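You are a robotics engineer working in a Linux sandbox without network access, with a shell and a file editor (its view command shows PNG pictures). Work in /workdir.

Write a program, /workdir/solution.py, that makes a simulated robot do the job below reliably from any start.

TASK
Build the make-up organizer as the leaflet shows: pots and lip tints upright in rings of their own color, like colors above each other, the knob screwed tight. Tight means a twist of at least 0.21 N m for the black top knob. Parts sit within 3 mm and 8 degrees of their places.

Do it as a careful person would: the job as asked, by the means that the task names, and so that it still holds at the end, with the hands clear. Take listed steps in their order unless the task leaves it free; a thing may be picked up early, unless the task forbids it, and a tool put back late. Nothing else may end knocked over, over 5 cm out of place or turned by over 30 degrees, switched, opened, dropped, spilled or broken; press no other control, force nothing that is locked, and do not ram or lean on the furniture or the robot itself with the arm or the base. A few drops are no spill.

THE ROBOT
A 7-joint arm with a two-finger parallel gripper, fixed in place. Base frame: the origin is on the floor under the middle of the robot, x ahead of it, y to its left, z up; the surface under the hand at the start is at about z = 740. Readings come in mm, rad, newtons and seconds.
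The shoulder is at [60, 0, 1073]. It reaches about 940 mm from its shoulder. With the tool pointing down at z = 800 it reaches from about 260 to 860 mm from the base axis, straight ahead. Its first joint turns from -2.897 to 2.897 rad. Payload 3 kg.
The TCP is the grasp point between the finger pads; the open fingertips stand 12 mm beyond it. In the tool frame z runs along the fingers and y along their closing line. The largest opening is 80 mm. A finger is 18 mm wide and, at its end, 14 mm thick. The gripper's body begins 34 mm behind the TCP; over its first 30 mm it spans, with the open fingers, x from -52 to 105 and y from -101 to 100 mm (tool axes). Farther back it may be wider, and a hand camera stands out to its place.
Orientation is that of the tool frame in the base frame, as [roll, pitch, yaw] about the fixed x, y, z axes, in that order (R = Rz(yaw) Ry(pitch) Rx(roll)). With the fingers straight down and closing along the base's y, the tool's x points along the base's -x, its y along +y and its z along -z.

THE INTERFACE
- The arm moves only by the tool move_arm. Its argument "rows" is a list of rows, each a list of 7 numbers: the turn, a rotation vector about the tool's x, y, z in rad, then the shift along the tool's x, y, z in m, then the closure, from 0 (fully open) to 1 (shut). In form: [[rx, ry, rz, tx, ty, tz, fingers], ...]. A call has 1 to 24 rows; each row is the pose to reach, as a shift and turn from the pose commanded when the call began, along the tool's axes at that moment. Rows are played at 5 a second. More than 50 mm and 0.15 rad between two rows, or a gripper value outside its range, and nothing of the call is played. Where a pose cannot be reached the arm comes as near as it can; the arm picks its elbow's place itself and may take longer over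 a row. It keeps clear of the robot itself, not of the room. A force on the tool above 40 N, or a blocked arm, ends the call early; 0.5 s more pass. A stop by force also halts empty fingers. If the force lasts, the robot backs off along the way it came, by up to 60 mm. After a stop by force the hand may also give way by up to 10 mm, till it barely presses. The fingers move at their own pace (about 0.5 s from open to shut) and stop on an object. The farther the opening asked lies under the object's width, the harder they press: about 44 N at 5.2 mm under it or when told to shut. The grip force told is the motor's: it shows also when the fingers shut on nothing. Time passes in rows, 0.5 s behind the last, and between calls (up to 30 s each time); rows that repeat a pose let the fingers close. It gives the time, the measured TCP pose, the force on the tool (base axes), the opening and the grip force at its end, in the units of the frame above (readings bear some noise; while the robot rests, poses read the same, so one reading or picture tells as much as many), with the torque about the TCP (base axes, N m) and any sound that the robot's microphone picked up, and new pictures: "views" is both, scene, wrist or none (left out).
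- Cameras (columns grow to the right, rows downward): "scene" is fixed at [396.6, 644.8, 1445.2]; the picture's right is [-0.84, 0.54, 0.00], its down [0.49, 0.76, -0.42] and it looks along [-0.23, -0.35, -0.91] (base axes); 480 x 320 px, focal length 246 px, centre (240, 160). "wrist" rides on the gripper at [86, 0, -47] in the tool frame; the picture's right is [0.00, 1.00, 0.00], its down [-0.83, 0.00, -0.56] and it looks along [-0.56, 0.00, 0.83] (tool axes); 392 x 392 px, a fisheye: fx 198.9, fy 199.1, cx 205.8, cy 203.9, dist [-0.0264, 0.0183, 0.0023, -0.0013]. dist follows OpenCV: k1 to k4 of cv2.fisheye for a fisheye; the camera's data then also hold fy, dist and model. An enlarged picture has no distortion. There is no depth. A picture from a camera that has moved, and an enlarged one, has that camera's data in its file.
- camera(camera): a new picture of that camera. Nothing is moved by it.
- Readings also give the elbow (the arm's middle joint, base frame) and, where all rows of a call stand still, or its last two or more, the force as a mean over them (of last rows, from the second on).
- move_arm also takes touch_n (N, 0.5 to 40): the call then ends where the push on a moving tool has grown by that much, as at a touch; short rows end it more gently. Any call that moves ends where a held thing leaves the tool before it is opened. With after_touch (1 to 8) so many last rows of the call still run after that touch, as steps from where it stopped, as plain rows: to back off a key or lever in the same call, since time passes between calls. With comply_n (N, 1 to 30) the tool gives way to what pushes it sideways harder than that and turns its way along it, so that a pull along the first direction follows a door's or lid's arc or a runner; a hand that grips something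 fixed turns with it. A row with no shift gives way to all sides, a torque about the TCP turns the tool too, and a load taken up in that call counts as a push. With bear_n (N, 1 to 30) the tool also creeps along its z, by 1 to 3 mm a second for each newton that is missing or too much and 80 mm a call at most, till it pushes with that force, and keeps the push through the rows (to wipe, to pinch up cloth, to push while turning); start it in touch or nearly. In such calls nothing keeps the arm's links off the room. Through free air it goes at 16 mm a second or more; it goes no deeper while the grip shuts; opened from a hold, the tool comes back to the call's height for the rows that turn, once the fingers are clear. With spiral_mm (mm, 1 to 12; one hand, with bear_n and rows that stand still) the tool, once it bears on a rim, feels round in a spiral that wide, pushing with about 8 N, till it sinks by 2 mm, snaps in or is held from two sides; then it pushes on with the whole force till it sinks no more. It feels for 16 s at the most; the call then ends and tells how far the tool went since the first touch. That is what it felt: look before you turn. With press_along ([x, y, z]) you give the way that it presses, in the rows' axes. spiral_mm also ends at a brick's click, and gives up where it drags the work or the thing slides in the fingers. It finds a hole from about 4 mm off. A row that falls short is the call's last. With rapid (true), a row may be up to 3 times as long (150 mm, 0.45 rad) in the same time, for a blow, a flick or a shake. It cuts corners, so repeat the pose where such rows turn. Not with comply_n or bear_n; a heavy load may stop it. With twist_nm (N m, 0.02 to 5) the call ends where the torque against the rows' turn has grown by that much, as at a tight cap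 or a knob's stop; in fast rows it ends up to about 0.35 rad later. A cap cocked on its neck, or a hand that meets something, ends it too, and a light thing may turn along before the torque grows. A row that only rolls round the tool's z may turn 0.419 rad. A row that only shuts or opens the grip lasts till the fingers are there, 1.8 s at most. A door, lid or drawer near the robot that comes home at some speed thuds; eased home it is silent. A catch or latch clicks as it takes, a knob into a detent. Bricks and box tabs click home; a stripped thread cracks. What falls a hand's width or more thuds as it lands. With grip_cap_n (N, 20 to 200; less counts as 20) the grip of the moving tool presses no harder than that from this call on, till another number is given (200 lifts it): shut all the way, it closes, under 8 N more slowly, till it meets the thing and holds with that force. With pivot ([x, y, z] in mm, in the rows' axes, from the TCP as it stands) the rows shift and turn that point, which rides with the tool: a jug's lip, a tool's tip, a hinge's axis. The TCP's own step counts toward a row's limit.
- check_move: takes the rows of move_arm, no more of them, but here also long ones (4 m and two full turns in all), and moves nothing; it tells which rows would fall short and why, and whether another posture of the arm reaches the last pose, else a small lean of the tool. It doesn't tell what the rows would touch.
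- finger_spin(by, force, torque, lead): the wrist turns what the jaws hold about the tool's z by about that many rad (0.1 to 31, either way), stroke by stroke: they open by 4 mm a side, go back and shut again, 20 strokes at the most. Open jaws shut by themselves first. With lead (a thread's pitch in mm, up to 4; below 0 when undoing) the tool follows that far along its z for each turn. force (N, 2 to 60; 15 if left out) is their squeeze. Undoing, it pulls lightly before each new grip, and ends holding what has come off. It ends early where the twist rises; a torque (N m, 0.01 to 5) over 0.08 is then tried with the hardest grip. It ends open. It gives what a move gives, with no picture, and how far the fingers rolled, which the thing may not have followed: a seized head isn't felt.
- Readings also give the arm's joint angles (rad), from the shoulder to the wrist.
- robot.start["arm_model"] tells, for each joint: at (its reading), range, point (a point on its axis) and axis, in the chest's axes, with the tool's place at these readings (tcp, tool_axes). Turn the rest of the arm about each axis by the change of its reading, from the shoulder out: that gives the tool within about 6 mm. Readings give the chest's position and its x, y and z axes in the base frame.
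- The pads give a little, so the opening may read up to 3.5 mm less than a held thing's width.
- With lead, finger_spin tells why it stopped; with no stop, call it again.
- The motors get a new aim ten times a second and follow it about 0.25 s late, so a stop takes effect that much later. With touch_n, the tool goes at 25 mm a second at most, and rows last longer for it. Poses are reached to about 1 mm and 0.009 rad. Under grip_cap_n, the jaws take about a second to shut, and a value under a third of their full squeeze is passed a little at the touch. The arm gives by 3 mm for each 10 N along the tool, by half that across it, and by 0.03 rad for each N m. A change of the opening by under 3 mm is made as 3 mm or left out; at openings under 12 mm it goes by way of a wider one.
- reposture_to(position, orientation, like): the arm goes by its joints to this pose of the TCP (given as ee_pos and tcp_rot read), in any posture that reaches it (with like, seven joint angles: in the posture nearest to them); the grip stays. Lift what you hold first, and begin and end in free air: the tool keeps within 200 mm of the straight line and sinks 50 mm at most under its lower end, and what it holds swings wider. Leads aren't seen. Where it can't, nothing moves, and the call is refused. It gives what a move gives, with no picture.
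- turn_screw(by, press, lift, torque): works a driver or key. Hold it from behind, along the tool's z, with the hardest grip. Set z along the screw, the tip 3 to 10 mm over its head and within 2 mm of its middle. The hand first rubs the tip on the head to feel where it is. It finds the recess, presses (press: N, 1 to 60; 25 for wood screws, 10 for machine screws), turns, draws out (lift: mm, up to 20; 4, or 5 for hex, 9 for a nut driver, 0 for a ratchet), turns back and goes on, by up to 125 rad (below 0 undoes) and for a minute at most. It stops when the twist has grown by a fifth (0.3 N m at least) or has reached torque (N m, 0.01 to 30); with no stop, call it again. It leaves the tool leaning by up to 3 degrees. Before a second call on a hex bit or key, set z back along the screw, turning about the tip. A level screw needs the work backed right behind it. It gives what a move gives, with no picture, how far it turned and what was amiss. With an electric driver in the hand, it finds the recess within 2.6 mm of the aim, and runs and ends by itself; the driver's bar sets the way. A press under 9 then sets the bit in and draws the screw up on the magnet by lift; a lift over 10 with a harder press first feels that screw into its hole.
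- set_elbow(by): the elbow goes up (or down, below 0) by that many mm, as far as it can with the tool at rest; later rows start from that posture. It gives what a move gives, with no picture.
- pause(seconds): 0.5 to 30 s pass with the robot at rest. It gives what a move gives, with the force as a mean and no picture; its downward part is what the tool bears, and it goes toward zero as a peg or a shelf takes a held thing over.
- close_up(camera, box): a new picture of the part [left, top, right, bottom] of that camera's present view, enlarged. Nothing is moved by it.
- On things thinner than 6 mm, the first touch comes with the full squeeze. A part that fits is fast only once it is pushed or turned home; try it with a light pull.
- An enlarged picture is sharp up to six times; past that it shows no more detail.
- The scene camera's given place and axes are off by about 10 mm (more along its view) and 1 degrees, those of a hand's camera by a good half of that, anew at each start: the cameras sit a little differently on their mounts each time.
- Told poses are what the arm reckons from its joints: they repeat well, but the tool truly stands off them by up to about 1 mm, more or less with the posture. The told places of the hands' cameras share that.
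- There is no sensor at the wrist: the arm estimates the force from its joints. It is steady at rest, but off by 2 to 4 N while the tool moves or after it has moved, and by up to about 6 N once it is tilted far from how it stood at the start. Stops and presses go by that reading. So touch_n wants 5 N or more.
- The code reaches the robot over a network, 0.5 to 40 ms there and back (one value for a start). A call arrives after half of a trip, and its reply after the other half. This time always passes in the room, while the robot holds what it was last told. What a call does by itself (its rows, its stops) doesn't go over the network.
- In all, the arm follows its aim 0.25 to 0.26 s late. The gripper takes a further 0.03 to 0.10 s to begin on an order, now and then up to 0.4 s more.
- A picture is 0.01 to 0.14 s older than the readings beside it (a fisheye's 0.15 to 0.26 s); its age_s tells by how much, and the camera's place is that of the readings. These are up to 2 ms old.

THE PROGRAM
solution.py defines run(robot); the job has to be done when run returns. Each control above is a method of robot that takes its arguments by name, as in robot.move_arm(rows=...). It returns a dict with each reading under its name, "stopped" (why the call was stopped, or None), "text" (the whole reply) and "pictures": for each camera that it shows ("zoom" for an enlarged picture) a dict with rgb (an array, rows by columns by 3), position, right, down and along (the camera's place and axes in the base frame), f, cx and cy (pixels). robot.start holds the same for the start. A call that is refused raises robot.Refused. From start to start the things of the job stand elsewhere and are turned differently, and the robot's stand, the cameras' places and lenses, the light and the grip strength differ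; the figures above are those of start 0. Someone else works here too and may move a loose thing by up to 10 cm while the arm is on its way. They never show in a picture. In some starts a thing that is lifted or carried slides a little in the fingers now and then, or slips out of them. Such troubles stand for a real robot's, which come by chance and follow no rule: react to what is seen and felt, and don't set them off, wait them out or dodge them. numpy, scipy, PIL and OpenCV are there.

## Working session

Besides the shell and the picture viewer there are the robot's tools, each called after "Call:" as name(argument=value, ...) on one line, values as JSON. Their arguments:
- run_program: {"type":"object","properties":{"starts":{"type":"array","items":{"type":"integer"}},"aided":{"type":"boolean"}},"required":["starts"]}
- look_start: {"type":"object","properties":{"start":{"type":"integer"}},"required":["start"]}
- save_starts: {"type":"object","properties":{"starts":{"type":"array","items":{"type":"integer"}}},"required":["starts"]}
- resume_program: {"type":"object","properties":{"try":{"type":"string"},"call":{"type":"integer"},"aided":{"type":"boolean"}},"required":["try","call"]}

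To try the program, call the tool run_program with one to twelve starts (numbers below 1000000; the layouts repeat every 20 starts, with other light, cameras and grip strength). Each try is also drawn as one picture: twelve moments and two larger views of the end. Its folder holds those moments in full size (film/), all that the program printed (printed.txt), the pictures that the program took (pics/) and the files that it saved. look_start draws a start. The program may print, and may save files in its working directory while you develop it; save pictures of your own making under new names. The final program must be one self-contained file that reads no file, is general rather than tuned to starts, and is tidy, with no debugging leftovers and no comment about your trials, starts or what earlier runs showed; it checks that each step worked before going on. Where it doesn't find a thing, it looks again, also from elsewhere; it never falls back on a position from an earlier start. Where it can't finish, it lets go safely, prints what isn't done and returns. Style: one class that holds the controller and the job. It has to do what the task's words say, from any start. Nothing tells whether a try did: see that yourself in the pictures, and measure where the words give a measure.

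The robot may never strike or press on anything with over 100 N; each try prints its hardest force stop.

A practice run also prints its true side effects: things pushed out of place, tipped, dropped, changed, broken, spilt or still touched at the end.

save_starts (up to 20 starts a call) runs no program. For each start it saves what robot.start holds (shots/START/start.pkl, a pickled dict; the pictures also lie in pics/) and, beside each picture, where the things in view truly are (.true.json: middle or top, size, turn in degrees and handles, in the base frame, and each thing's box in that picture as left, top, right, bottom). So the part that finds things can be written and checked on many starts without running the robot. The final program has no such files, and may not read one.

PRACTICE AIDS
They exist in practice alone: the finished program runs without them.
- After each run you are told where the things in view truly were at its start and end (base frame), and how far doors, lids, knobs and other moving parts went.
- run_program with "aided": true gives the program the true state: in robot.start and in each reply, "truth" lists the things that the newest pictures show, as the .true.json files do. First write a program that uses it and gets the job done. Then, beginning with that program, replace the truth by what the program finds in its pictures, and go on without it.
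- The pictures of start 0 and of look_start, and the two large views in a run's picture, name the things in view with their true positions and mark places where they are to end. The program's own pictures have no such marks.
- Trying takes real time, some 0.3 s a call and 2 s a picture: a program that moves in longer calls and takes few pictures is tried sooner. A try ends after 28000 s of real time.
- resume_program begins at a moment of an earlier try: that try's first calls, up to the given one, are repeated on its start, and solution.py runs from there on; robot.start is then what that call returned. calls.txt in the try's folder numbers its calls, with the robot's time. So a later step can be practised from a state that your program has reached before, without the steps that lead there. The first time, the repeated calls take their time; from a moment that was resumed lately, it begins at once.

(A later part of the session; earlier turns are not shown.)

```bash
cd /workdir && cp -r src tmp/src_074; dev/build.sh final; wc -l solution.py; awk 'length>120' solution.py | wc -l; python -c "import solution; print('ok')"; grep -n -i -E "truth|open\(|pickle|start [0-9]|trial|debug|imwrite|\.save" solution.py; python -m pyflakes solution.py 2>&1 | head; cat dev/build.sh
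```

```text
1777 solution.py
0
ok
python3.13: No module named pyflakes
#!/bin/bash
# build.sh [final | state.pkl | -] [extra python line]
cd /workdir; cat src/*.py > solution.py
[ "$1" = final ] && exit
cat dev/wrap.py >> solution.py
[ -n "$1" ] && [ "$1" != - ] && python -c "import base64,zlib;print('RESUME=%r'%base64.b64encode(zlib.compress(open('$1','rb').read())))" >> solution.py
[ -n "$2" ] && echo "$2" >> solution.py
python -m py_compile solution.py
```

```bash
cd /workdir && sed -n 1,520p solution.py
```

```text
"""Builds the make-up organizer: rails, dividers, pots, tier, collar, knob and lip tints.

Lengths are in mm, angles in rad. The job is planned in the site frame: its origin lies on the
work board under the middle of the organizer, x points away from the robot and z up.
"""
from contextlib import suppress
from itertools import product
from types import SimpleNamespace as Record

import cv2
import numpy as np
from scipy import ndimage
from scipy.spatial.transform import Rotation

UP = np.array([0.0, 0.0, 1.0])


# ---------------------------------------------------------------- geometry

def pose(position=(0, 0, 0), rotation=np.eye(3)):
    """One pose, or many."""
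    matrix = np.zeros(np.broadcast_shapes(np.shape(position)[:-1], np.shape(rotation)[:-2]) + (4, 4))
    matrix[..., :3, :3], matrix[..., :3, 3], matrix[..., 3, 3] = rotation, position, 1
    return matrix


def turn(vector):
    return Rotation.from_rotvec(vector).as_matrix()


def turn_of(rotation):
    return Rotation.from_matrix(rotation).as_rotvec()


def yaw(angle):
    c, s = np.cos(angle), np.sin(angle)
    return np.array([[c, -s, 0], [s, c, 0], [0, 0, 1]])


def nudge(x):
    """The pose for six numbers: a shift and a rotation vector."""
    return pose(x[:3], turn(x[3:6]))


def inv(matrix):
    return pose(-matrix[:3, 3] @ matrix[:3, :3], matrix[:3, :3].T)


def carry(matrix, points):
    """The points as moved by a pose, or by each of many poses."""
    moved = np.asarray(points) @ np.swapaxes(matrix[..., :3, :3], -1, -2)
    return moved + (matrix[:3, 3] if matrix.ndim == 2 else matrix[..., None, :3, 3])


def unit(vector):
    return vector / np.maximum(np.linalg.norm(vector, axis=-1, keepdims=True), 1e-9)


def wrap(angle, middle=0.0):
    return (angle - middle + np.pi) % (2 * np.pi) + middle - np.pi


def swing(a, b):
    """The smallest rotation that takes the unit vector a to b."""
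    axis = np.cross(a, b)
    if np.linalg.norm(axis) < 1e-7 and a @ b < 0:
        axis = 1e-9 * unit(np.cross(a, [0.3, 0.8, 0.5]))
    return turn(axis / max(np.linalg.norm(axis), 1e-12) * np.arctan2(np.linalg.norm(axis), a @ b))


def downward(heading, lean=0.0):
    """Tool axes with the fingers down and the camera facing heading; a lean lifts the camera."""
    return yaw(heading) @ turn([0, lean, 0]) @ np.diag([-1.0, 1.0, -1.0])


def block(x, y, z, angle=0.0, rounding=0.0):
    """A solid from its three ranges, turned about the z axis, with rounded upright edges."""
    middle = yaw(angle)[:2, :2] @ [np.mean(x), np.mean(y)]
    return [*middle, angle, np.ptp(x) / 2, np.ptp(y) / 2, rounding, min(z), max(z)]


def drum(x, y, radius, z):
    return [x, y, 0.0, radius, radius, radius, min(z), max(z)]


def slid(solids, matrix):
    """The solids as moved by a level shift and turn."""
    return [[*carry(matrix, [x, y, 0])[:2], angle + np.arctan2(matrix[1, 0], matrix[0, 0]), *rest]
            for x, y, angle, *rest in solids]


def in_solids(points, solids):
    """The x and y of each point in the axes of each solid."""
    dx, dy = points[:, None, 0] - solids[:, 0], points[:, None, 1] - solids[:, 1]
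    c, s = np.cos(solids[:, 2]), np.sin(solids[:, 2])
    return dx * c + dy * s, dy * c - dx * s


def beside(points, solids):
    """The level distance of each point from each solid's outline, negative inside."""
    x, y = in_solids(points, solids)
    x, y = abs(x) - solids[:, 3] + solids[:, 5], abs(y) - solids[:, 4] + solids[:, 5]
    return np.hypot(x.clip(0), y.clip(0)) + np.minimum(np.maximum(x, y), 0) - solids[:, 5]


def free_run(eye, points, solids):
    """The share of the way from the eye to each point that lies before the first solid."""
    solids = np.asarray(solids, float)
    half = np.c_[solids[:, 3:5] - 0.2 * solids[:, 5:6], (solids[:, 7] - solids[:, 6]) / 2] - 0.2
    enter, leave = 0.0, np.inf
    for size, start, end in zip(half.T, *[(*in_solids(p, solids), p[:, 2:] - solids[:, 6:].mean(1))
                                          for p in (eye[None], points)]):
        ray = np.where(abs(end - start) < 1e-9, 1e-9, end - start)
        a, b = (-size - start) / ray, (size - start) / ray
        enter, leave = np.maximum(enter, np.minimum(a, b)), np.minimum(leave, np.maximum(a, b))
    return np.where(leave > enter, enter, np.inf).min(1)


def gaps(points, solids, cap=15.0):
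    """The distance of each point from the nearest solid, all taken to reach down to the floor."""
    flat = points.reshape(-1, 3)
    low, high = flat.min(0) - cap, flat.max(0) + cap
    x, y, z = flat.T.copy()
    nearest = np.full(len(flat), float(cap))
    for solid in np.asarray(solids, float):
        span = abs(yaw(solid[2])[:2, :2]) @ solid[3:5]
        if solid[7] > low[2] and (solid[:2] + span > low[:2]).all() and (solid[:2] - span < high[:2]).all():
            near = np.flatnonzero((z < solid[7] + cap) & (abs(x - solid[0]) < span[0] + cap)
                                  & (abs(y - solid[1]) < span[1] + cap))
            side, above = beside(flat[near], solid[None])[:, 0], z[near] - solid[7]
            gap = np.hypot(side.clip(0), above.clip(0)) + np.maximum(side, above).clip(None, 0)
            nearest[near] = np.minimum(nearest[near], gap)
    return nearest.reshape(points.shape[:-1])


def circle(count):
    angles = (np.arange(count) + 0.37) * 2 * np.pi / count
    return np.c_[np.cos(angles), np.sin(angles)]


def rectangle(length, width):
    return np.array([[1, -1], [1, 1], [-1, 1], [-1, -1]]) * [length / 2, width / 2]


def lattice(*axes):
    return np.stack(np.meshgrid(*axes, indexing='ij'), -1).reshape(-1, len(axes)).astype(float)


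def shell(x, y, z, spacing):
    """Points on the faces of a box."""
    points = lattice(*[np.linspace(*r, int(np.ceil(np.ptp(r) / spacing)) + 1) for r in (x, y, z)])
    return points[((points == points.min(0)) | (points == points.max(0))).any(1)]


def raised(matrix, height):
    return pose((0, 0, height)) @ matrix


def between(start, end, shares):
    spin = turn_of(end[:3, :3] @ start[:3, :3].T)
    return [pose(start[:3, 3] + s * (end[:3, 3] - start[:3, 3]), turn(s * spin) @ start[:3, :3]) for s in shares]


def apart(a, b):
    """The distance and the angle between two poses."""
    return np.linalg.norm(a[:3, 3] - b[:3, 3]), np.linalg.norm(turn_of(a[:3, :3] @ b[:3, :3].T))


def robust_step(jacobian, misses, prior, scale):
    """The step that explains the misses, outliers aside, and keeps prior + step near to zero."""
    step = np.zeros(len(prior))
    for _ in range(4):
        weighed = jacobian.T / (1 + ((jacobian @ step - misses) / scale) ** 2) / scale ** 2
        step = np.linalg.solve(weighed @ jacobian + np.eye(len(prior)), weighed @ misses - prior)
    return step


# ---------------------------------------------------------------- colors and shapes

COLORS = ('red', 'pink', 'purple', 'orange', 'white', 'black', 'brass', 'walnut', 'wood', 'plain')
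WOOD, PLAIN = COLORS.index('wood'), COLORS.index('plain')
# The way in Lab space in which each ring color stands out from wood; all else is told by lightness.
CONTRAST = np.array([(0, 0.95, -0.3), (0, 0.45, -0.9), (0, 0.5, -0.86), (0, 0.75, 0.65)] + [(1, 0, 0)] * 6)


def likeness(hsv, board, on_table, beyond):
    """How well each pixel goes with each of COLORS, from -1 to 1. Before the table any brown is walnut;
    before the leaflet and the floor, white and brown tell nothing."""
    hue, strength, light = cv2.split(hsv)
    hue = (hue + 180) % 360 - 180
    board_hue, board_strength = board[:2]

    def over(value, limit, soft):
        return np.clip((value - limit) / soft, -1, 1)

    def hues(low, high):
        return np.minimum(over(hue, low, 4), over(high, hue, 4))

    def every(*tests):
        return np.min(tests, 0)

    lit = over(light, 0.1, 0.04)
    glare = every(over(light, 0.85, 0.05), over(0.3, strength, 0.1)).clip(None, 0.2)
    sheen = every(over(light, 0.72, 0.05), over(strength, 0.02, 0.05)).clip(None, 0.05)
    pale = np.where(abs(hue - 20) < 50, board_strength - np.interp(light, (0.3, 0.5, 0.8, 1), (0, 0.07, 0.14, 0.22)),
                    np.where(abs(hue + 65) < 35, 0.06, np.interp(board_strength, (0.38, 0.5), (0.14, 0.06))))
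    maps = [np.max([glare, every(hues(-28, 11), sheen), every(hues(-16, 11), over(strength, 0.55, 0.12), lit)], 0),
            np.maximum(glare, every(hues(-78, 3), over(strength, 0.04, 0.03), over(0.66, strength, 0.08),
                                    over(light, 0.22, 0.08))),
            np.max([glare, every(hues(-110, -55), sheen), every(hues(-110, -55), over(strength, 0.3, 0.1), lit)], 0),
            np.max([glare, every(hues(board_hue + 3, 70), sheen), every(
                hues(12, 55), over(strength + (light - 0.8).clip(0), 0.66, 0.08), over(light, 0.25, 0.08))], 0),
            every(over(pale, strength, 0.08), over(light, 0.2, 0.08)),
            np.max([over(0.14, light, 0.05), every(over(0.2, strength, 0.1), 0.1 + 0.3 * over(0.45, light, 0.1)),
                    every(hues(-180, -60), over(0.4, strength, 0.1), over(0.5, light, 0.1)).clip(None, 0.5)], 0),
            np.max([glare, every(hues(10, 75), over(strength, 0.7, 0.1), lit), over(0.2, light, 0.05).clip(None, 0),
                    every(hues(board_hue + 6, 110), over(strength, 0.25, 0.1)).clip(None, 0.1)], 0),
            np.maximum(over(0.08, light, 0.03).clip(None, 0.2), every(
                over(board_hue + np.interp(light, (0.05, 0.16, 0.55, 1), (-11, -4.7, -4.7, 1)), hue, 1.7),
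                over(hue, board_hue + np.interp(light, (0.1, 0.25), (-30, -17)), 4), over(strength, 0.2, 0.06)))]
    white, walnut = maps[COLORS.index('white')], maps[COLORS.index('walnut')]
    brown = every(hues(-20, 50), over(strength, 0.25, 0.08), over(0.4, light, 0.1))
    walnut[on_table] = np.maximum(walnut, brown)[on_table]
    white[beyond], walnut[beyond] = white[beyond].clip(None, 0), walnut[beyond].clip(None, 0)
    return np.dstack(maps + [0 * hue] * 2).astype(np.float16)


def lathe(outline, profile, at=(0, 0)):
    """Edge and surface samples of a body. The profile gives, from the bottom up, rows of the
    outline's scale, the height, and the color of the face that follows."""
    scale, height = np.array([row[:2] for row in profile], float).T
    nodes = np.dstack([scale[:, None, None] * outline + at, np.tile(height[:, None], len(outline))])
    ahead = np.roll(nodes, -1, 1)
    area = np.cross(ahead[1:] - nodes[:-1], nodes[1:] - ahead[:-1]) / 2
    normal = unit(area)
    color = np.tile([[COLORS.index(row[2])] for row in profile[:-1]], len(outline))
    outer = np.tile(np.diff(height)[:, None] > -1e-6, len(outline))
    faces = np.dstack([normal, color, outer])
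    edges = []
    for group in ((nodes[1:-1], ahead[1:-1], faces[1:], faces[:-1]),
                  (nodes[:-1], nodes[1:], np.roll(faces, 1, 1), faces)):
        for start, end, left, right in zip(*[a.reshape(-1, a.shape[-1]) for a in group]):
            along, bend = unit(end - start), left[:3] @ right[:3]
            sharp = bend < (0.75 if min(abs(left[2]), abs(right[2])) < 0.1 else 0.5)
            fold = left[3] != right[3] or sharp and np.cross(left[:3], right[:3]) @ along > 0
            if fold or bend < 0.9999:
                length = np.linalg.norm(end - start)
                count = int(np.clip(length / 2.5, 6 if len(outline) == 4 and length > 3 else 1, 30))
                edges += [[*(start + share * (end - start)), *along, *left[:4], *right[:4], fold, left[4] * right[4]]
                          for share in np.linspace(0, 1, count + 2)[1:-1]]
    size = (np.linalg.norm(area, axis=2) * (color < WOOD) * outer).ravel()
    count = int(size.sum() / 4)
    i, j = np.divmod(np.searchsorted(np.cumsum(size), (np.arange(count) + 0.5) * 4), len(outline))
    u, v = np.random.default_rng(0).random((2, count, 1))
    points = (nodes[i, j] * u + ahead[i, j] * (1 - u)) * v + (nodes[i + 1, j] * u + ahead[i + 1, j] * (1 - u)) * (1 - v)
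    return np.array(edges), np.c_[points, normal[i, j], color[i, j]]


def shape(*bodies, signed=False):
    """Bodies put together. A signed shape is of light wood and rings, lit from above."""
    edges, skin = [np.vstack(samples) for samples in zip(*bodies)]
    if signed:
        edges = edges[(edges[:, 9] != WOOD) | (edges[:, 8] > 0.9)]
    skin = skin[np.random.default_rng(0).permutation(len(skin))[:220]]
    return Record(points=edges[:, :3], along=edges[:, 3:6], left=edges[:, 6:10], right=edges[:, 10:14],
                  fold=edges[:, 14] > 0, outer=edges[:, 15] > 0, signed=signed,
                  skin=skin[:, :3], normals=skin[:, 3:6], colors=skin[:, 6].astype(int))


def slab(length, width, z, color, at=(0, 0)):
    return lathe(rectangle(length, width), [(0, z[0], color), (1, z[0], color), (1, z[1], color), (0, z[1])], at)


# ---------------------------------------------------------------- the kit

# Heights over the board.
TABLE, PLATE, POST_TOP, TIER_SEAT, TENON_TOP, HUB_TOP, ROD_TOP = -12.0, 14.0, 46.0, 66.2, 87.0, 88.0, 113.0
# The corner of the base, and of the tier, in which each color has its ring.
CORNERS = {'red': (-1, -1), 'purple': (-1, 1), 'pink': (1, -1), 'orange': (1, 1)}
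QUARTERS = np.arange(4) * np.pi / 2
POT_RING, TINT_RING = 42.0, 31.8
ROUND = circle(40)

BASE_BLOCKS = [block((-89.7, 89.7), (-89.7, 89.7), (0, PLATE)), block((-6.6, 6.6), (-6.6, 6.6), (0, TENON_TOP))] + [
    block(x, y, (0, top), angle) for angle in QUARTERS for x, y, top in (
        ((77, 89.4), (77, 89.4), POST_TOP), ((3.1, 13.3), (3.1, 13.3), TIER_SEAT),
        ((60.4, 71.6), (3.1, 7.7), 26), ((60.4, 71.6), (-7.7, -3.1), 26))]
BASE_SOLIDS = BASE_BLOCKS + [drum(0, 0, 3, (0, ROD_TOP))] + [
    block(x, (70.8 * side, 77 * side), (0, POST_TOP), angle)
    for angle in QUARTERS for side in (1, -1) for x in ((72.9, 78), (84.2, 89.4))]
BASE = shape(*[slab(*(abs(yaw(b[2])[:2, :2]) @ b[3:5] * 2), b[6:], 'wood', b[:2]) for b in BASE_BLOCKS],
             *[lathe(ROUND, [(0, PLATE, 'plain'), (24.8, PLATE, c), (24.8, 18.7, c), (21.2, 18.7, c),
                             (21.2, 14.5, c), (0, 14.5)], np.multiply(at, POT_RING)) for c, at in CORNERS.items()],
             signed=True)
TIER_SOLIDS = np.array([drum(0, 0, 62.5, (-11, -7)), drum(0, 0, 16.7, (-7, 11))] + [
    drum(*np.multiply(at, TINT_RING), 13.5, (-7, 7.2)) for at in CORNERS.values()])
# Points that cover the tier's upper side, for when it lies aslant.
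TIER_TOP = np.array([(*at, z) for x, y, _, outer, _, _, low, high in TIER_SOLIDS
                     for radius, z in [(r, high) for r in np.arange(outer - 4, 0, -9)] + [(outer - 4, low + 5)]
                     for at in (x, y) + radius * circle(int(radius * 0.7) + 3)])
ROWS = (145, 180, 215, 250)
# The middles of the slots in which the rails and dividers are supplied.
HOLDERS = {'rail': [(65, y) for y in ROWS], 'divider': [(-90, y) for y in ROWS]}
# The table, and the work board with its tint rack, its pin and the clips that hold the rails and dividers.
BOARD_SOLIDS = [block((-2000, 2000), (-2000, 2000), (-100, TABLE)), block((-155, 155), (-270, 270), (TABLE, 0)),
                block((-152, -120), (-94, 94), (0, 20)), drum(135, 38, 4, (0, 12))] + [
    block((x - 5, x + 5), (y - 8.2, y + 8.2), (0, 12)) for x in (-108, -72, 15, 115) for y in ROWS]
CLIP_JAWS = [block((x - 5, x + 5), (y + 3.2 * side, y + 8.2 * side), (0, 12))
             for x in (-108, -72, 15, 115) for y in ROWS for side in (1, -1)]
# Where the hand camera looks for parts: on and round the board, then farther out.
ZONES = [(70, -220), (-130, -250), (-170, 0), (-60, 190), (140, 30)]
OUTSKIRTS = [(-40, 380), (-40, -420)]
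EDGE = -230.0  # the table's near edge
OVERHANG = 6.5  # how far past the board's rim the middle of a propped part lies
THREAD = 6.3  # how far the knob goes down as it is screwed on
SURE = 0.38  # the score from which a find is believed
# Where a part is aimed, along and across it, at each new try to put it in.
SHIFTS = [(0, 0), (-1, 0), (1, 0), (0, 0), (0, 0.8), (0, -0.8), (2.2, 0.4), (-2.2, -0.4)]
# The turns that leave a rail or divider as it was.
FLIPS = pose(rotation=turn(np.vstack([np.zeros(3), np.pi * np.eye(3)])))
# The ways in which a rough fit of one may be off: along its length, or rolled about a long edge.
NEAR_MISSES = [pose((shift, 0, 0)) for shift in np.arange(-45, 46, 6)] + [
    pose((0, 0, edge), turn([roll, 0, 0])) @ pose((0, 0, -edge))
    for edge in (-15, 0, 15) for roll in (-0.9, -0.45, 0.45, 0.9, 1.57)]

# For each kind: the stretch of its z axis along which the pads may press, the height of its middle
# when in place, the height at which it enters that place, and the slant from which it rights itself.
KINDS = {'rail': ((-15, 15), PLATE + 15, POST_TOP, 0), 'divider': ((-23, 23), PLATE + 23, TIER_SEAT, 0),
         'pot': ((-14, 15), PLATE + 16, 19.0, 0.3), 'tier': ((-7, 11), TIER_SEAT + 11, TENON_TOP, 0),
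         'collar': ((-7, 7), HUB_TOP + 7, ROD_TOP, 0.45), 'knob': ((-7, 6.3), HUB_TOP + 25, ROD_TOP, 0.3),
         'tint': ((-33, 34), TIER_SEAT + 39, TIER_SEAT + 18.2, 0)}
# The kinds that look much the same however they lie.
SQUAT = ('collar', 'knob')
# How a part may be put down, from the goal back to the first step of righting it. A rail or divider that
# has fallen flat may be propped on the board's rim and then pushed upright against it.
STANCES = {**dict.fromkeys(HOLDERS, ('place', 'stand', 'prop', 'lie')), 'tier': ('place', 'stand')}
# Poses along the board's rim, with y pointing off the board.
RIM = np.array([pose(rotation=yaw(angle)) @ pose((along, out, 0))
                for angle, half, out in zip(QUARTERS, (155, 270) * 2, (270, 155) * 2)
                for along in np.linspace(60 - half, half - 60, int(half / 12))])


def leaflet(foot, angle):
    """Steps that cover the leaflet, which leans back behind the board."""
    return [block((foot + 0.55 * z, foot + 400), (-500, 500), (TABLE + z, TABLE + z + 12), angle)
            for z in range(0, 264, 12)]


def kit():
    """The parts in the leaflet's order. The origin of each is its middle; width is that of the place to grip."""
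    def part(kind, color, size, width, *bodies):
        stretch, level, entry, slant = KINDS[kind]
        flat = kind in HOLDERS
        return Record(kind=kind, color=color, name=f'{color} {kind}', size=np.array(size, float), width=width,
                      shape=shape(*bodies, signed=kind == 'tier'), stretch=stretch, level=level, entry=entry,
                      stances=STANCES.get(kind, ('place', 'stand', 'lie', 'upend')),
                      slant=slant, flat=flat, round=not flat and kind != 'tier',
                      pose=None, seen=None, trail=[], wedged=False, done=False)

    def turned(kind, color, diameter, height, profile):
        return part(kind, color, (diameter, diameter, height), diameter,
                    lathe(ROUND, [(r, z - height / 2, *rest) for r, z, *rest in profile]))

    def plate(kind, color, length, height):
        top, short = height / 2, 1 - 3.4 / length
        profile = [(0, -top), (short, -top), (1, 1.7 - top), (1, top - 1.7), (short, top), (0, top)]
        return part(kind, color, (length, 5, height), 5,
                    lathe(rectangle(length, 5), [(*row, color) for row in profile]))

    parts = [plate('rail', 'walnut', 152, 30) for _ in range(4)] + [plate('divider', 'white', 69, 46) for _ in range(4)]
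    parts += [turned('pot', c, 40, 32, [
        (0, 0, 'white'), (18.2, 0, 'white'), (20, 1.8, 'white'), (20, 19.5, c), (20, 31, c), (19.2, 32, c),
        (0, 32)]) for c in CORNERS]
    parts.append(part(
        'tier', 'purple', (125, 125, 22), 33.4,
        lathe(circle(60), [(0, -11, 'wood'), (62.5, -11, 'wood'), (62.5, -6.7, 'wood'), (0, -6.7)]),
        lathe(ROUND, [(16.8, -6.7, 'wood'), (16.8, 10.9, 'wood'), (0, 10.9)]),
        lathe(rectangle(14.5, 14.5), [(1.1, 10.9, 'wood'), (1, 10.9, 'plain'), (0, 10.9)]),
        *[lathe(ROUND, [(0, -6.7, 'plain'), (13.4, -6.7, c), (13.4, 7.2, c), (9.8, 7.2, c), (9.8, 0)],
                np.multiply(at, TINT_RING)) for c, at in CORNERS.items()]))
    parts[-1].name = 'tier'
    parts.append(turned('collar', 'brass', 22, 14, [
        (0, 0, 'plain'), (3.5, 0, 'brass'), (11, 0, 'brass'), (11, 14, 'brass'), (3.5, 14, 'plain'), (0, 14)]))
    parts.append(turned('knob', 'black', 30, 22, [
        (0, 0, 'plain'), (4.25, 0, 'black'), (11, 0, 'plain'), (15, 3.9, 'black'), (15, 17, 'black'),
        (14, 18.6, 'black'), (8, 22, 'black'), (0, 22)]))
    parts += [turned('tint', c, 19, 70, [
        (0, 0, 'black'), (8.2, 0, 'black'), (9.45, 1.3, 'black'), (9.45, 26.2, 'plain'), (9.5, 31.1, c),
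        (9.5, 69, c), (8.3, 70, c), (0, 70)]) for c in CORNERS]
    return parts


# ---------------------------------------------------------------- the hand

CAMERA, VIEW = np.array([86.0, 0, -47]), np.array([-0.56, 0, 0.83])
HAND_BODY = np.vstack([
    shell((-28, 28), (-104, 104), (-100, -33), 9)[::2], shell((-28, 28), (-104, 104), (-34, -32), 6),
    shell((-54, -28), (-18, 18), (-80, -40), 6), shell((-46, 46), (-94, 46), (-190, -105), 22),
    carry(pose((91, 0, -61), turn([0, -0.59, 0])), shell((-14.5, 14.5), (-14.5, 14.5), (-14.5, 14.5), 6)),
    carry(pose((55, 0, -77), turn([0, -0.43, 0])), shell((-28, 28), (-9, 9), (-8, 8), 7))])
PAD = lattice(np.arange(-8.25, 9, 1.5), [0], np.arange(-8.25, 12, 1.5))


def hand_points(opening):
    """Points on the hand, in the tool frame."""
    finger = shell((-9.5, 9.5), (0, 14), (-33, 12), 4.8)
    finger[:, 1] = opening / 2 + finger[:, 1] * np.interp(finger[:, 2], (-20, -3), (26 / 14, 1))
    return np.vstack([finger, finger * [1, -1, 1], HAND_BODY])


def hand_solids(opening):
    """What of the hand stands in its camera's view, in the tool frame."""
    half = opening / 2
    return [block((-23, 23), (-102, 102), (-100, -34.5))] + [
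        block((-11.5, 11.5), np.multiply(y, side), z) for side in (1, -1)
        for y, z in (((half - 1, half + 21), (-11, 14)), ((half + 3, half + 29), (-34, -7)))]


class Organizer:
    """The controller and the job. A step that goes wrong raises RuntimeError and is tried anew."""

    def __init__(self, robot):
        self.robot = robot
        self.reading = robot.start
        self.site = pose((0, 0, 752))
        self.base, self.mount = np.eye(4), np.eye(4)
        self.board = (28.0, 0.46)
        self.aim = self.tool()
        self.opening, self.headroom, self.leeway = 80.0, 0.0, 6.0
        self.fixtures, self.leaflet = [], []
        self.parts = kit()
        self.tier = next(part for part in self.parts if part.kind == 'tier')
        self.held = self.grip = None
        self.misses, self.doubts = [], []
        self.random = np.random.default_rng(0)

    # ------------------------------------------------------------ the arm

    def tool(self):
        rotation = Rotation.from_euler('xyz', self.reading['tcp_rot']).as_matrix()
        return inv(self.site) @ pose(self.reading['ee_pos'], rotation)

    def set_site(self, site):
        self.aim = inv(site) @ self.site @ self.aim
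        self.site = site

    def shoulder(self):
        start = self.robot.start
        return carry(inv(self.site), np.add(start['chest position'], start['arm_model']['point'][0]))

    def arm_at(self, angles):
        """The tool's pose, the joints' axes and points on them, for each row of joint angles."""
        model = self.robot.start['arm_model']
        frame = inv(self.site) @ pose(np.tile(self.robot.start['chest position'], (len(angles), 1)))
        axes, points = [], []
        for change, axis, point in zip((angles - model['at']).T, model['axis'], model['point']):
            axes.append(frame[:, :3, :3] @ axis)
            points.append(frame[:, :3, :3] @ point + frame[:, :3, 3])
            rotation = turn(np.outer(change, unit(np.array(axis))))
            frame = frame @ pose(point - rotation @ point, rotation)
        return frame @ pose(model['tcp'], np.transpose(model['tool_axes'])), np.stack(axes, 1), np.stack(points, 1)

    def wrist_room(self, angles, shifts=0):
        """How far the wrist and the forearm's end keep from all things, for each row of joint angles."""
        _, axes, points = self.arm_at(angles)
        middles = (points[:, 5] + shifts)[:, None] + np.linspace(-35, 110, 5)[:, None] * axes[:, 5, None]
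        return gaps(middles, self.obstacles(), 100).min(1) - 52

    def postures(self, tools):
        """Elbow-up joint angles for the tool poses, and the margin of each to the arm's limits and to things."""
        tools = np.asarray(tools)
        limits = np.array(self.robot.start['arm_model']['range'])
        outward = (tools[:, :3, 3] - 200 * tools[:, :3, 2] - self.shoulder()) @ self.site[:3, :3].T
        across = tools[:, :3, 1] @ self.site[:3, :3].T
        angles = np.tile([0, 0.4, 0, 2.0, 0, 0.9, 0], (len(tools), 1))
        angles[:, 0] = np.arctan2(outward[:, 1], outward[:, 0])
        angles[:, 6] = wrap(angles[:, 0] - np.arctan2(-across[:, 0], across[:, 1]), limits[6].mean())
        ease = np.array([1, 1, 0.3, 1, 0.6, 1, 1])
        for _ in range(16):
            now, axes, points = self.arm_at(angles)
            miss = np.c_[(tools - now)[:, :3, 3] / 300, turn_of(tools[:, :3, :3] @ now[:, :3, :3].swapaxes(1, 2))]
            effect = np.dstack([np.cross(axes, now[:, None, :3, 3] - points) / 300, axes]) * ease[:, None]
            damped = effect.swapaxes(1, 2) @ effect + 1e-4 * np.eye(6)
            step = ease * (effect @ np.linalg.solve(damped, miss[..., None]))[..., 0]
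            angles += step / np.maximum(1, abs(step).max(1, keepdims=True) / 0.4)
        margins = np.c_[angles - limits[:, 0], limits[:, 1] - angles + [0, 0, 0, 0.1, 0, 0, 0], angles[:, 3] - 0.5,
                        1 - abs(angles[:, 2]), 2 - abs(angles[:, 4]), (self.wrist_room(angles) + 7) / 80]
        return angles, np.where(abs(miss).max(1) < 1e-3, margins.min(1), -1)

    def rows(self, poses):
        steps = inv(self.aim) @ np.asarray(poses)
        closure = np.full(len(steps), np.clip(1 - self.opening / 80, 0, 1))
        turns = turn_of(steps[:, :3, :3])
        for last, this in zip(turns, turns[1:]):
            this += unit(this) * 2 * np.pi * np.round((last - this) @ unit(this) / (2 * np.pi))
        return np.c_[turns, steps[:, :3, 3] / 1000, closure].tolist()

    def play(self, poses, **options):
        """Plays the poses as rows and tells whether a touch, if one was asked for, ended them."""
        for first in range(0, len(poses), 20):
            way = np.array([self.aim, *poses[first:first + 20]])
            self.reading = self.robot.move_arm(rows=self.rows(way[1:]), views='none', **options)
            stopped, tool = self.reading['stopped'], self.tool()
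            self.aim = way[-1]
            if stopped:
                fine = [p for a, b in zip(way, way[1:]) for p in between(a, b, np.linspace(0, 1, 21))]
                self.aim = min(fine, key=lambda p: np.dot(apart(p, tool), (1, 50)))
            distance, angle = apart(self.aim, tool)
            if distance > (8 if options else 4) or angle > 0.04:
                self.aim = tool
            if self.held and self.reading['opening'] < self.grip.opening - 2.5:
                lost, self.held = self.held, None
                lost.seen = (tool @ inv(self.grip.pose))[:3, 3]
                raise RuntimeError(f'the {lost.name} slipped out of the fingers')
            if stopped and 'touch_n' in options and ('as much as was asked' in stopped or 'force' in stopped):
                return True
            if stopped or 'out of reach' in self.reading['text']:
                self.headroom = min(self.headroom + 25 * bool(stopped), 75)
                raise RuntimeError(f'a move was cut short: {stopped or "out of reach"}')
        return False
```

Call:
run_program(starts=[316,317,318,319,330,332])

```text
start 316: the program ran to its end; ended at 1031 s after 502 calls; force stops 0; side effects: none; picture: runs/074_start316/film.png
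truly, at the start (base frame, mm): long side rail middle [262.0, 686.0, 767.0], turned 45.0 degrees; white divider middle [152.0, 576.0, 775.0], turned 45.0 degrees; long side rail middle [286.0, 661.0, 767.0], turned 45.0 degrees; white divider middle [177.0, 552.0, 775.0], turned 45.0 degrees; long side rail middle [311.0, 636.0, 767.0], turned 45.0 degrees; white divider middle [202.0, 527.0, 775.0], turned 45.0 degrees; long side rail middle [336.0, 612.0, 767.0], turned 45.0 degrees; white divider middle [226.0, 502.0, 775.0], turned 45.0 degrees; red blush pot middle [548.0, 260.0, 768.0], turned 91.0 degrees; pink blush pot middle [412.0, 277.0, 768.0], turned -45.0 degrees; orange blush pot middle [660.0, 315.0, 756.0], turned 167.0 degrees; purple blush pot middle [465.0, 353.0, 768.0], turned 160.0 degrees; round upper tier middle [585.0, 387.0, 763.0], turned 45.0 degrees; brass collar middle [491.0, 565.0, 759.0], turned -156.0 degrees; red lip tint middle [231.0, 462.0, 787.0], turned 73.0 degrees; pink lip tint middle [210.0, 411.0, 775.0], turned -31.0 degrees
truly, at the end (base frame, mm): long side rail middle [335.0, 405.0, 781.0], turned -45.0 degrees; white divider middle [361.0, 494.0, 789.0], turned -45.0 degrees; long side rail middle [448.0, 405.0, 781.0], turned 45.0 degrees; white divider middle [361.0, 432.0, 789.0], turned -135.0 degrees; long side rail middle [334.0, 520.0, 781.0], turned 45.0 degrees; white divider middle [422.0, 433.0, 789.0], turned -45.0 degrees; long side rail middle [449.0, 520.0, 781.0], turned -45.0 degrees; white divider middle [422.0, 493.0, 789.0], turned 45.0 degrees; red blush pot middle [392.0, 404.0, 782.0], turned 46.0 degrees; pink blush pot middle [451.0, 463.0, 782.0], turned -29.0 degrees; orange blush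 pot middle [392.0, 523.0, 782.0], turned -29.0 degrees; purple blush pot middle [332.0, 463.0, 782.0], turned 55.0 degrees; round upper tier middle [391.0, 463.0, 829.0], turned -45.0 degrees; brass collar middle [392.0, 462.0, 847.0], turned -156.0 degrees; red lip tint middle [391.0, 418.0, 857.0], turned 57.0 degrees; pink lip tint middle [436.0, 463.0, 857.0], turned -66.0 degrees
The organizer is built.

start 317: the program ran to its end; ended at 1545 s after 725 calls; force stops 1, the hardest at 43 N; side effects: none; picture: runs/074_start317/film.png
truly, at the start (base frame, mm): long side rail middle [368.0, 721.0, 767.0], turned 45.0 degrees; white divider middle [258.0, 612.0, 775.0], turned 45.0 degrees; long side rail middle [392.0, 697.0, 767.0], turned 45.0 degrees; white divider middle [283.0, 587.0, 775.0], turned 45.0 degrees; long side rail middle [417.0, 672.0, 767.0], turned 45.0 degrees; white divider middle [308.0, 562.0, 775.0], turned 45.0 degrees; long side rail middle [442.0, 647.0, 767.0], turned 45.0 degrees; white divider middle [332.0, 537.0, 775.0], turned 45.0 degrees; red blush pot middle [735.0, 325.0, 756.0], turned -55.0 degrees; pink blush pot middle [407.0, 334.0, 756.0], turned -129.0 degrees; orange blush pot middle [637.0, 257.0, 768.0], turned 60.0 degrees; purple blush pot middle [474.0, 261.0, 756.0], turned -110.0 degrees; round upper tier middle [691.0, 422.0, 763.0], turned 45.0 degrees; brass collar middle [621.0, 587.0, 759.0], turned 3.0 degrees; red lip tint middle [267.0, 476.0, 775.0], turned 164.0 degrees; pink lip tint middle [323.0, 428.0, 775.0], turned 77.0 degrees
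truly, at the end (base frame, mm): long side rail middle [556.0, 441.0, 781.0], turned -135.0 degrees; white divider middle [470.0, 528.0, 789.0], turned 135.0 degrees; long side rail middle [557.0, 556.0, 781.0], turned 135.0 degrees; white divider middle [530.0, 469.0, 789.0], turned -45.0 degrees; long side rail middle [443.0, 441.0, 781.0], turned 135.0 degrees; white divider middle [469.0, 469.0, 789.0], turned -135.0 degrees; long side rail middle [442.0, 557.0, 781.0], turned 45.0 degrees; white divider middle [529.0, 529.0, 789.0], turned 45.0 degrees; red blush pot middle [500.0, 440.0, 782.0], turned -100.0 degrees; pink blush pot middle [559.0, 499.0, 782.0], turned -10.0 degrees; orange blush pot middle [499.0, 559.0, 782.0], turned 180.0 degrees; purple blush pot middle [440.0, 499.0, 782.0], turned 175.0 degrees; round upper tier middle [499.0, 499.0, 829.0], turned -45.0 degrees; brass collar middle [500.0, 498.0, 847.0], turned 6.0 degrees; red lip tint middle [499.0, 453.0, 857.0], turned 163.0 degrees; pink lip tint middle [545.0, 499.0, 857.0], turned 72.0 degrees
Trying again: a move was cut short: stopped in row 3: the force on the tool passed its limit at 43 N (the readings are from after the stop); the commanded pose is now the measured one.
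Trying again: the brass collar cannot be gripped.
Trying again: the brass collar cannot be gripped.
The organizer is built.

start 318: the program ran to its end; ended at 1092 s after 548 calls; force stops 0; side effects: none; picture: runs/074_start318/film.png
truly, at the start (base frame, mm): long side rail middle [262.0, 686.0, 767.0], turned 45.0 degrees; white divider middle [152.0, 576.0, 775.0], turned 45.0 degrees; long side rail middle [286.0, 661.0, 767.0], turned 45.0 degrees; white divider middle [177.0, 552.0, 775.0], turned 45.0 degrees; long side rail middle [311.0, 636.0, 767.0], turned 45.0 degrees; white divider middle [202.0, 527.0, 775.0], turned 45.0 degrees; long side rail middle [336.0, 612.0, 767.0], turned 45.0 degrees; white divider middle [226.0, 502.0, 775.0], turned 45.0 degrees; red blush pot middle [428.0, 149.0, 760.0], turned -44.0 degrees; pink blush pot middle [431.0, 252.0, 768.0], turned 31.0 degrees; orange blush pot middle [547.0, 199.0, 756.0], turned -145.0 degrees; purple blush pot middle [472.0, 317.0, 768.0], turned 80.0 degrees; round upper tier middle [585.0, 387.0, 763.0], turned 45.0 degrees; brass collar middle [423.0, 618.0, 759.0], turned -154.0 degrees; red lip tint middle [194.0, 445.0, 787.0], turned -35.0 degrees; pink lip tint middle [129.0, 451.0, 749.0], turned 132.0 degrees
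truly, at the end (base frame, mm): long side rail middle [449.0, 405.0, 781.0], turned -135.0 degrees; white divider middle [362.0, 494.0, 789.0], turned -45.0 degrees; long side rail middle [451.0, 520.0, 781.0], turned -45.0 degrees; white divider middle [363.0, 433.0, 789.0], turned -135.0 degrees; long side rail middle [336.0, 406.0, 781.0], turned -45.0 degrees; white divider middle [423.0, 433.0, 789.0], turned -45.0 degrees; long side rail middle [335.0, 521.0, 781.0], turned 45.0 degrees; white divider middle [423.0, 494.0, 789.0], turned 45.0 degrees; red blush pot middle [393.0, 403.0, 782.0], turned 73.0 degrees; pink blush pot middle [452.0, 464.0, 782.0], turned 17.0 degrees; orange blush pot middle [393.0, 523.0, 782.0], turned -39.0 degrees; purple blush pot middle [332.0, 464.0, 782.0], turned 35.0 degrees; round upper tier middle [393.0, 463.0, 829.0], turned -45.0 degrees; brass collar middle [393.0, 463.0, 847.0], turned -156.0 degrees; red lip tint middle [393.0, 418.0, 857.0], turned -95.0 degrees; pink lip tint middle [438.0, 463.0, 857.0], turned -153.0 degrees
The organizer is built.

start 319: the program ran to its end; ended at 1212 s after 592 calls; force stops 1, the hardest at 51 N; side effects: none; picture: runs/074_start319/film.png
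truly, at the start (base frame, mm): long side rail middle [262.0, 686.0, 767.0], turned 45.0 degrees; white divider middle [152.0, 576.0, 775.0], turned 45.0 degrees; long side rail middle [286.0, 661.0, 767.0], turned 45.0 degrees; white divider middle [177.0, 552.0, 775.0], turned 45.0 degrees; long side rail middle [311.0, 636.0, 767.0], turned 45.0 degrees; white divider middle [202.0, 527.0, 775.0], turned 45.0 degrees; long side rail middle [336.0, 612.0, 767.0], turned 45.0 degrees; white divider middle [226.0, 502.0, 775.0], turned 45.0 degrees; red blush pot middle [529.0, 174.0, 756.0], turned -109.0 degrees; pink blush pot middle [358.0, 246.0, 756.0], turned 21.0 degrees; orange blush pot middle [452.0, 197.0, 768.0], turned -15.0 degrees; purple blush pot middle [467.0, 332.0, 768.0], turned -45.0 degrees; round upper tier middle [585.0, 387.0, 763.0], turned 45.0 degrees; brass collar middle [466.0, 559.0, 759.0], turned 146.0 degrees; red lip tint middle [402.0, 296.0, 787.0], turned -177.0 degrees; pink lip tint middle [296.0, 282.0, 749.0], turned 133.0 degrees
truly, at the end (base frame, mm): long side rail middle [336.0, 406.0, 781.0], turned -45.0 degrees; white divider middle [361.0, 494.0, 789.0], turned 135.0 degrees; long side rail middle [449.0, 405.0, 781.0], turned 45.0 degrees; white divider middle [362.0, 433.0, 789.0], turned -135.0 degrees; long side rail middle [450.0, 520.0, 781.0], turned -45.0 degrees; white divider middle [423.0, 432.0, 789.0], turned -45.0 degrees; long side rail middle [335.0, 521.0, 781.0], turned 45.0 degrees; white divider middle [423.0, 494.0, 789.0], turned 45.0 degrees; red blush pot middle [392.0, 404.0, 782.0], turned -33.0 degrees; pink blush pot middle [451.0, 463.0, 782.0], turned -10.0 degrees; orange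 blush pot middle [392.0, 523.0, 782.0], turned 135.0 degrees; purple blush pot middle [332.0, 463.0, 782.0], turned 165.0 degrees; round upper tier middle [392.0, 464.0, 829.0], turned -45.0 degrees; brass collar middle [393.0, 463.0, 847.0], turned 59.0 degrees; red lip tint middle [391.0, 418.0, 857.0], turned -177.0 degrees; pink lip tint middle [438.0, 463.0, 857.0], turned -171.0 degrees
Trying again: the tier slipped out of the fingers.
The organizer is built.

start 330: the program ran to its end; ended at 1426 s after 681 calls; force stops 0; side effects: none; picture: runs/074_start330/film.png
truly, at the start (base frame, mm): long side rail middle [368.0, 721.0, 767.0], turned 45.0 degrees; white divider middle [258.0, 612.0, 775.0], turned 45.0 degrees; long side rail middle [392.0, 697.0, 767.0], turned 45.0 degrees; white divider middle [283.0, 587.0, 775.0], turned 45.0 degrees; long side rail middle [417.0, 672.0, 767.0], turned 45.0 degrees; white divider middle [307.0, 562.0, 775.0], turned 45.0 degrees; long side rail middle [442.0, 647.0, 767.0], turned 45.0 degrees; white divider middle [332.0, 537.0, 775.0], turned 45.0 degrees; red blush pot middle [735.0, 314.0, 756.0], turned -96.0 degrees; pink blush pot middle [518.0, 313.0, 768.0], turned -45.0 degrees; orange blush pot middle [520.0, 200.0, 760.0], turned 132.0 degrees; purple blush pot middle [460.0, 287.0, 756.0], turned -133.0 degrees; round upper tier middle [691.0, 422.0, 763.0], turned 45.0 degrees; brass collar middle [549.0, 695.0, 750.0], turned -45.0 degrees; red lip tint middle [300.0, 438.0, 775.0], turned -11.0 degrees; pink lip tint middle [345.0, 410.0, 775.0], turned 77.0 degrees
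truly, at the end (base frame, mm): long side rail middle [555.0, 555.0, 781.0], turned 135.0 degrees; white divider middle [468.0, 529.0, 789.0], turned 135.0 degrees; long side rail middle [441.0, 440.0, 781.0], turned 135.0 degrees; white divider middle [529.0, 467.0, 789.0], turned -45.0 degrees; long side rail middle [555.0, 440.0, 781.0], turned 45.0 degrees; white divider middle [528.0, 529.0, 789.0], turned 45.0 degrees; long side rail middle [440.0, 556.0, 781.0], turned 45.0 degrees; white divider middle [467.0, 468.0, 789.0], turned 45.0 degrees; pink blush pot middle [557.0, 498.0, 782.0], turned 120.0 degrees; orange blush pot middle [498.0, 558.0, 782.0], turned 114.0 degrees; purple blush pot middle [439.0, 498.0, 782.0], turned 78.0 degrees; round upper tier middle [498.0, 498.0, 829.0], turned -45.0 degrees; brass collar middle [498.0, 498.0, 847.0], turned 142.0 degrees; red lip tint middle [499.0, 453.0, 857.0], turned -10.0 degrees; pink lip tint middle [543.0, 498.0, 857.0], turned 47.0 degrees; orange lip tint middle [499.0, 543.0, 857.0], turned -125.0 degrees
Trying again: the brass collar cannot be gripped.
The organizer is built.

start 332: the program ran to its end; ended at 1181 s after 588 calls; force stops 0; side effects: none; picture: runs/074_start332/film.png
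truly, at the start (base frame, mm): long side rail middle [403.0, 615.0, 767.0], turned 45.0 degrees; white divider middle [293.0, 506.0, 775.0], turned 45.0 degrees; long side rail middle [428.0, 590.0, 767.0], turned 45.0 degrees; white divider middle [318.0, 481.0, 775.0], turned 45.0 degrees; long side rail middle [453.0, 566.0, 767.0], turned 45.0 degrees; white divider middle [343.0, 456.0, 775.0], turned 45.0 degrees; long side rail middle [477.0, 541.0, 767.0], turned 45.0 degrees; white divider middle [368.0, 431.0, 775.0], turned 45.0 degrees; red blush pot middle [709.0, 117.0, 756.0], turned -170.0 degrees; pink blush pot middle [387.0, 279.0, 756.0], turned 76.0 degrees; orange blush pot middle [618.0, 110.0, 768.0], turned 80.0 degrees; purple blush pot middle [552.0, 228.0, 768.0], turned 119.0 degrees; round upper tier middle [726.0, 316.0, 763.0], turned 45.0 degrees; brass collar middle [630.0, 533.0, 750.0], turned 138.0 degrees; red lip tint middle [380.0, 404.0, 787.0], turned -91.0 degrees; pink lip tint middle [324.0, 365.0, 775.0], turned -105.0 degrees
truly, at the end (base frame, mm): long side rail middle [591.0, 334.0, 781.0], turned -135.0 degrees; white divider middle [504.0, 423.0, 789.0], turned -45.0 degrees; long side rail middle [592.0, 449.0, 781.0], turned 135.0 degrees; white divider middle [565.0, 423.0, 789.0], turned 44.0 degrees; long side rail middle [477.0, 334.0, 781.0], turned 135.0 degrees; white divider middle [503.0, 361.0, 789.0], turned -135.0 degrees; long side rail middle [477.0, 449.0, 781.0], turned 45.0 degrees; white divider middle [565.0, 362.0, 789.0], turned -45.0 degrees; red blush pot middle [534.0, 334.0, 782.0], turned -65.0 degrees; pink blush pot middle [593.0, 392.0, 782.0], turned -164.0 degrees; orange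 blush pot middle [534.0, 453.0, 782.0], turned 49.0 degrees; purple blush pot middle [475.0, 392.0, 782.0], turned 149.0 degrees; round upper tier middle [534.0, 393.0, 829.0], turned -45.0 degrees; brass collar middle [534.0, 393.0, 847.0], turned -110.0 degrees; red lip tint middle [535.0, 348.0, 857.0], turned -90.0 degrees; pink lip tint middle [579.0, 393.0, 857.0], turned -105.0 degrees
The organizer is built.
```

```bash
cd /workdir && cat dev/ends.py; python dev/ends.py 074; ls runs/074_start330 runs/074_start330/film | head -40
```

```text
# ends.py NNN : the last three close-ups of each try, one row per try -> tmp/a.png
import sys,glob,cv2,numpy as np
rows=[]
for d in sorted(sum((glob.glob(f'/workdir/runs/{n}_*') for n in sys.argv[1:]),[])):
    ims=[cv2.resize(cv2.imread(f),(300,300),interpolation=cv2.INTER_AREA) for f in sorted(glob.glob(d+'/pics/*.png'))[-3:]]
    im=np.hstack(ims[::2]); cv2.putText(im,d[-3:],(4,20),0,.7,(0,255,0),2); rows.append(im)
if len(rows)%2: rows.append(rows[0]*0)
cv2.imwrite('/workdir/tmp/a.png',np.vstack([np.hstack(rows[k:k+2]) for k in range(0,len(rows),2)]))
runs/074_start330:
calls.txt
film
film.png
pics
printed.txt
solution.py

runs/074_start330/film:
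00_0s.png
01_38s.png
02_77s.png
03_116s.png
04_226s.png
05_350s.png
06_433s.png
07_599s.png
08_831s.png
09_1059s.png
10_1263s.png
11_1426s.png
```

View /workdir/tmp/a.png

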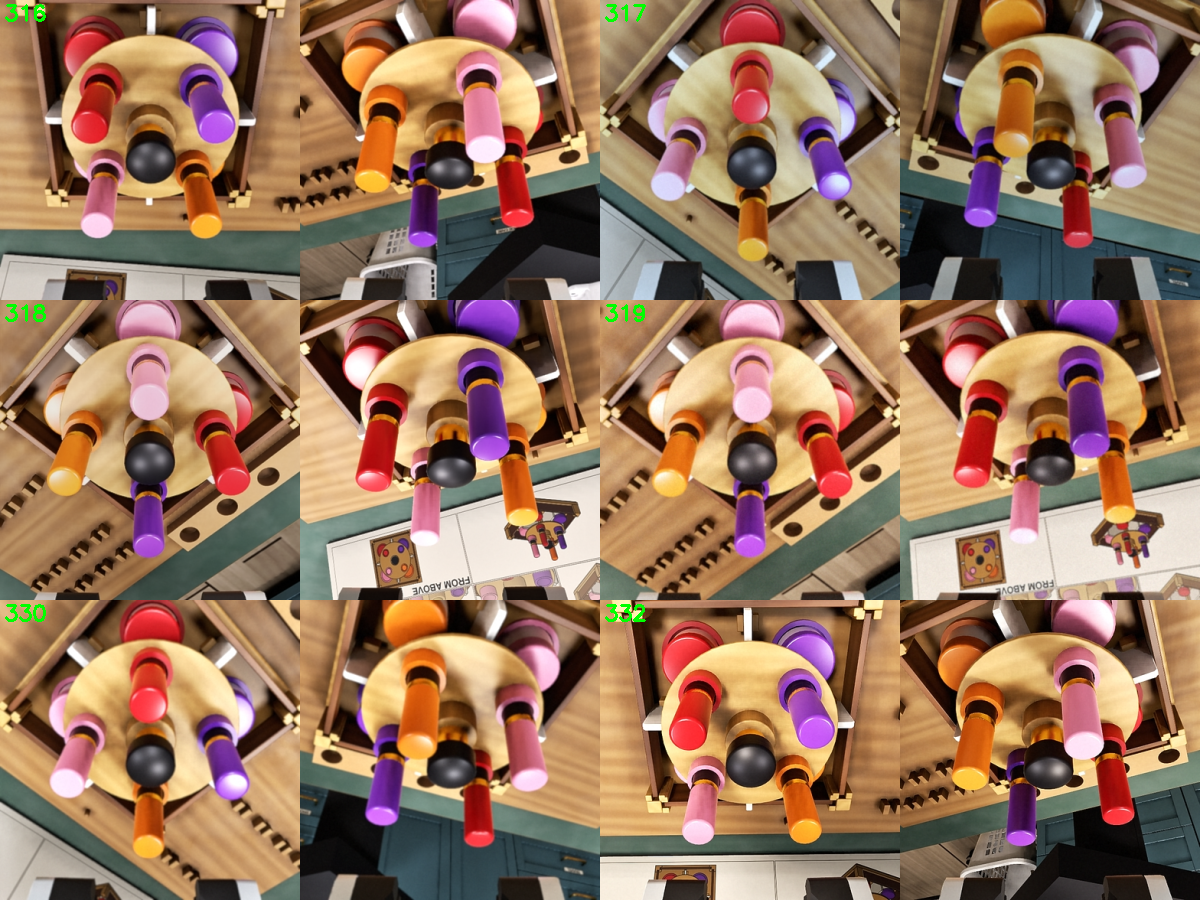

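```bash
cd /workdir && head -5 runs/074_start317/calls.txt | cut -c1-250; grep -n -i -E "passed its limit|force" runs/074_start317/calls.txt | cut -c1-260 | head -10; echo; grep -n -i -E "passed its limit|finger_spin" runs/074_start319/calls.txt | cut -c1-300 | head
```

```text
1 0.2 s camera
2 0.7 s check_move
3 4.1 s move_arm
4 4.1 s close_up
5 4.5 s check_move

460:460 913.0 s finger_spin
464:464 984.5 s finger_spin
470:470 1009.6 s finger_spin
```

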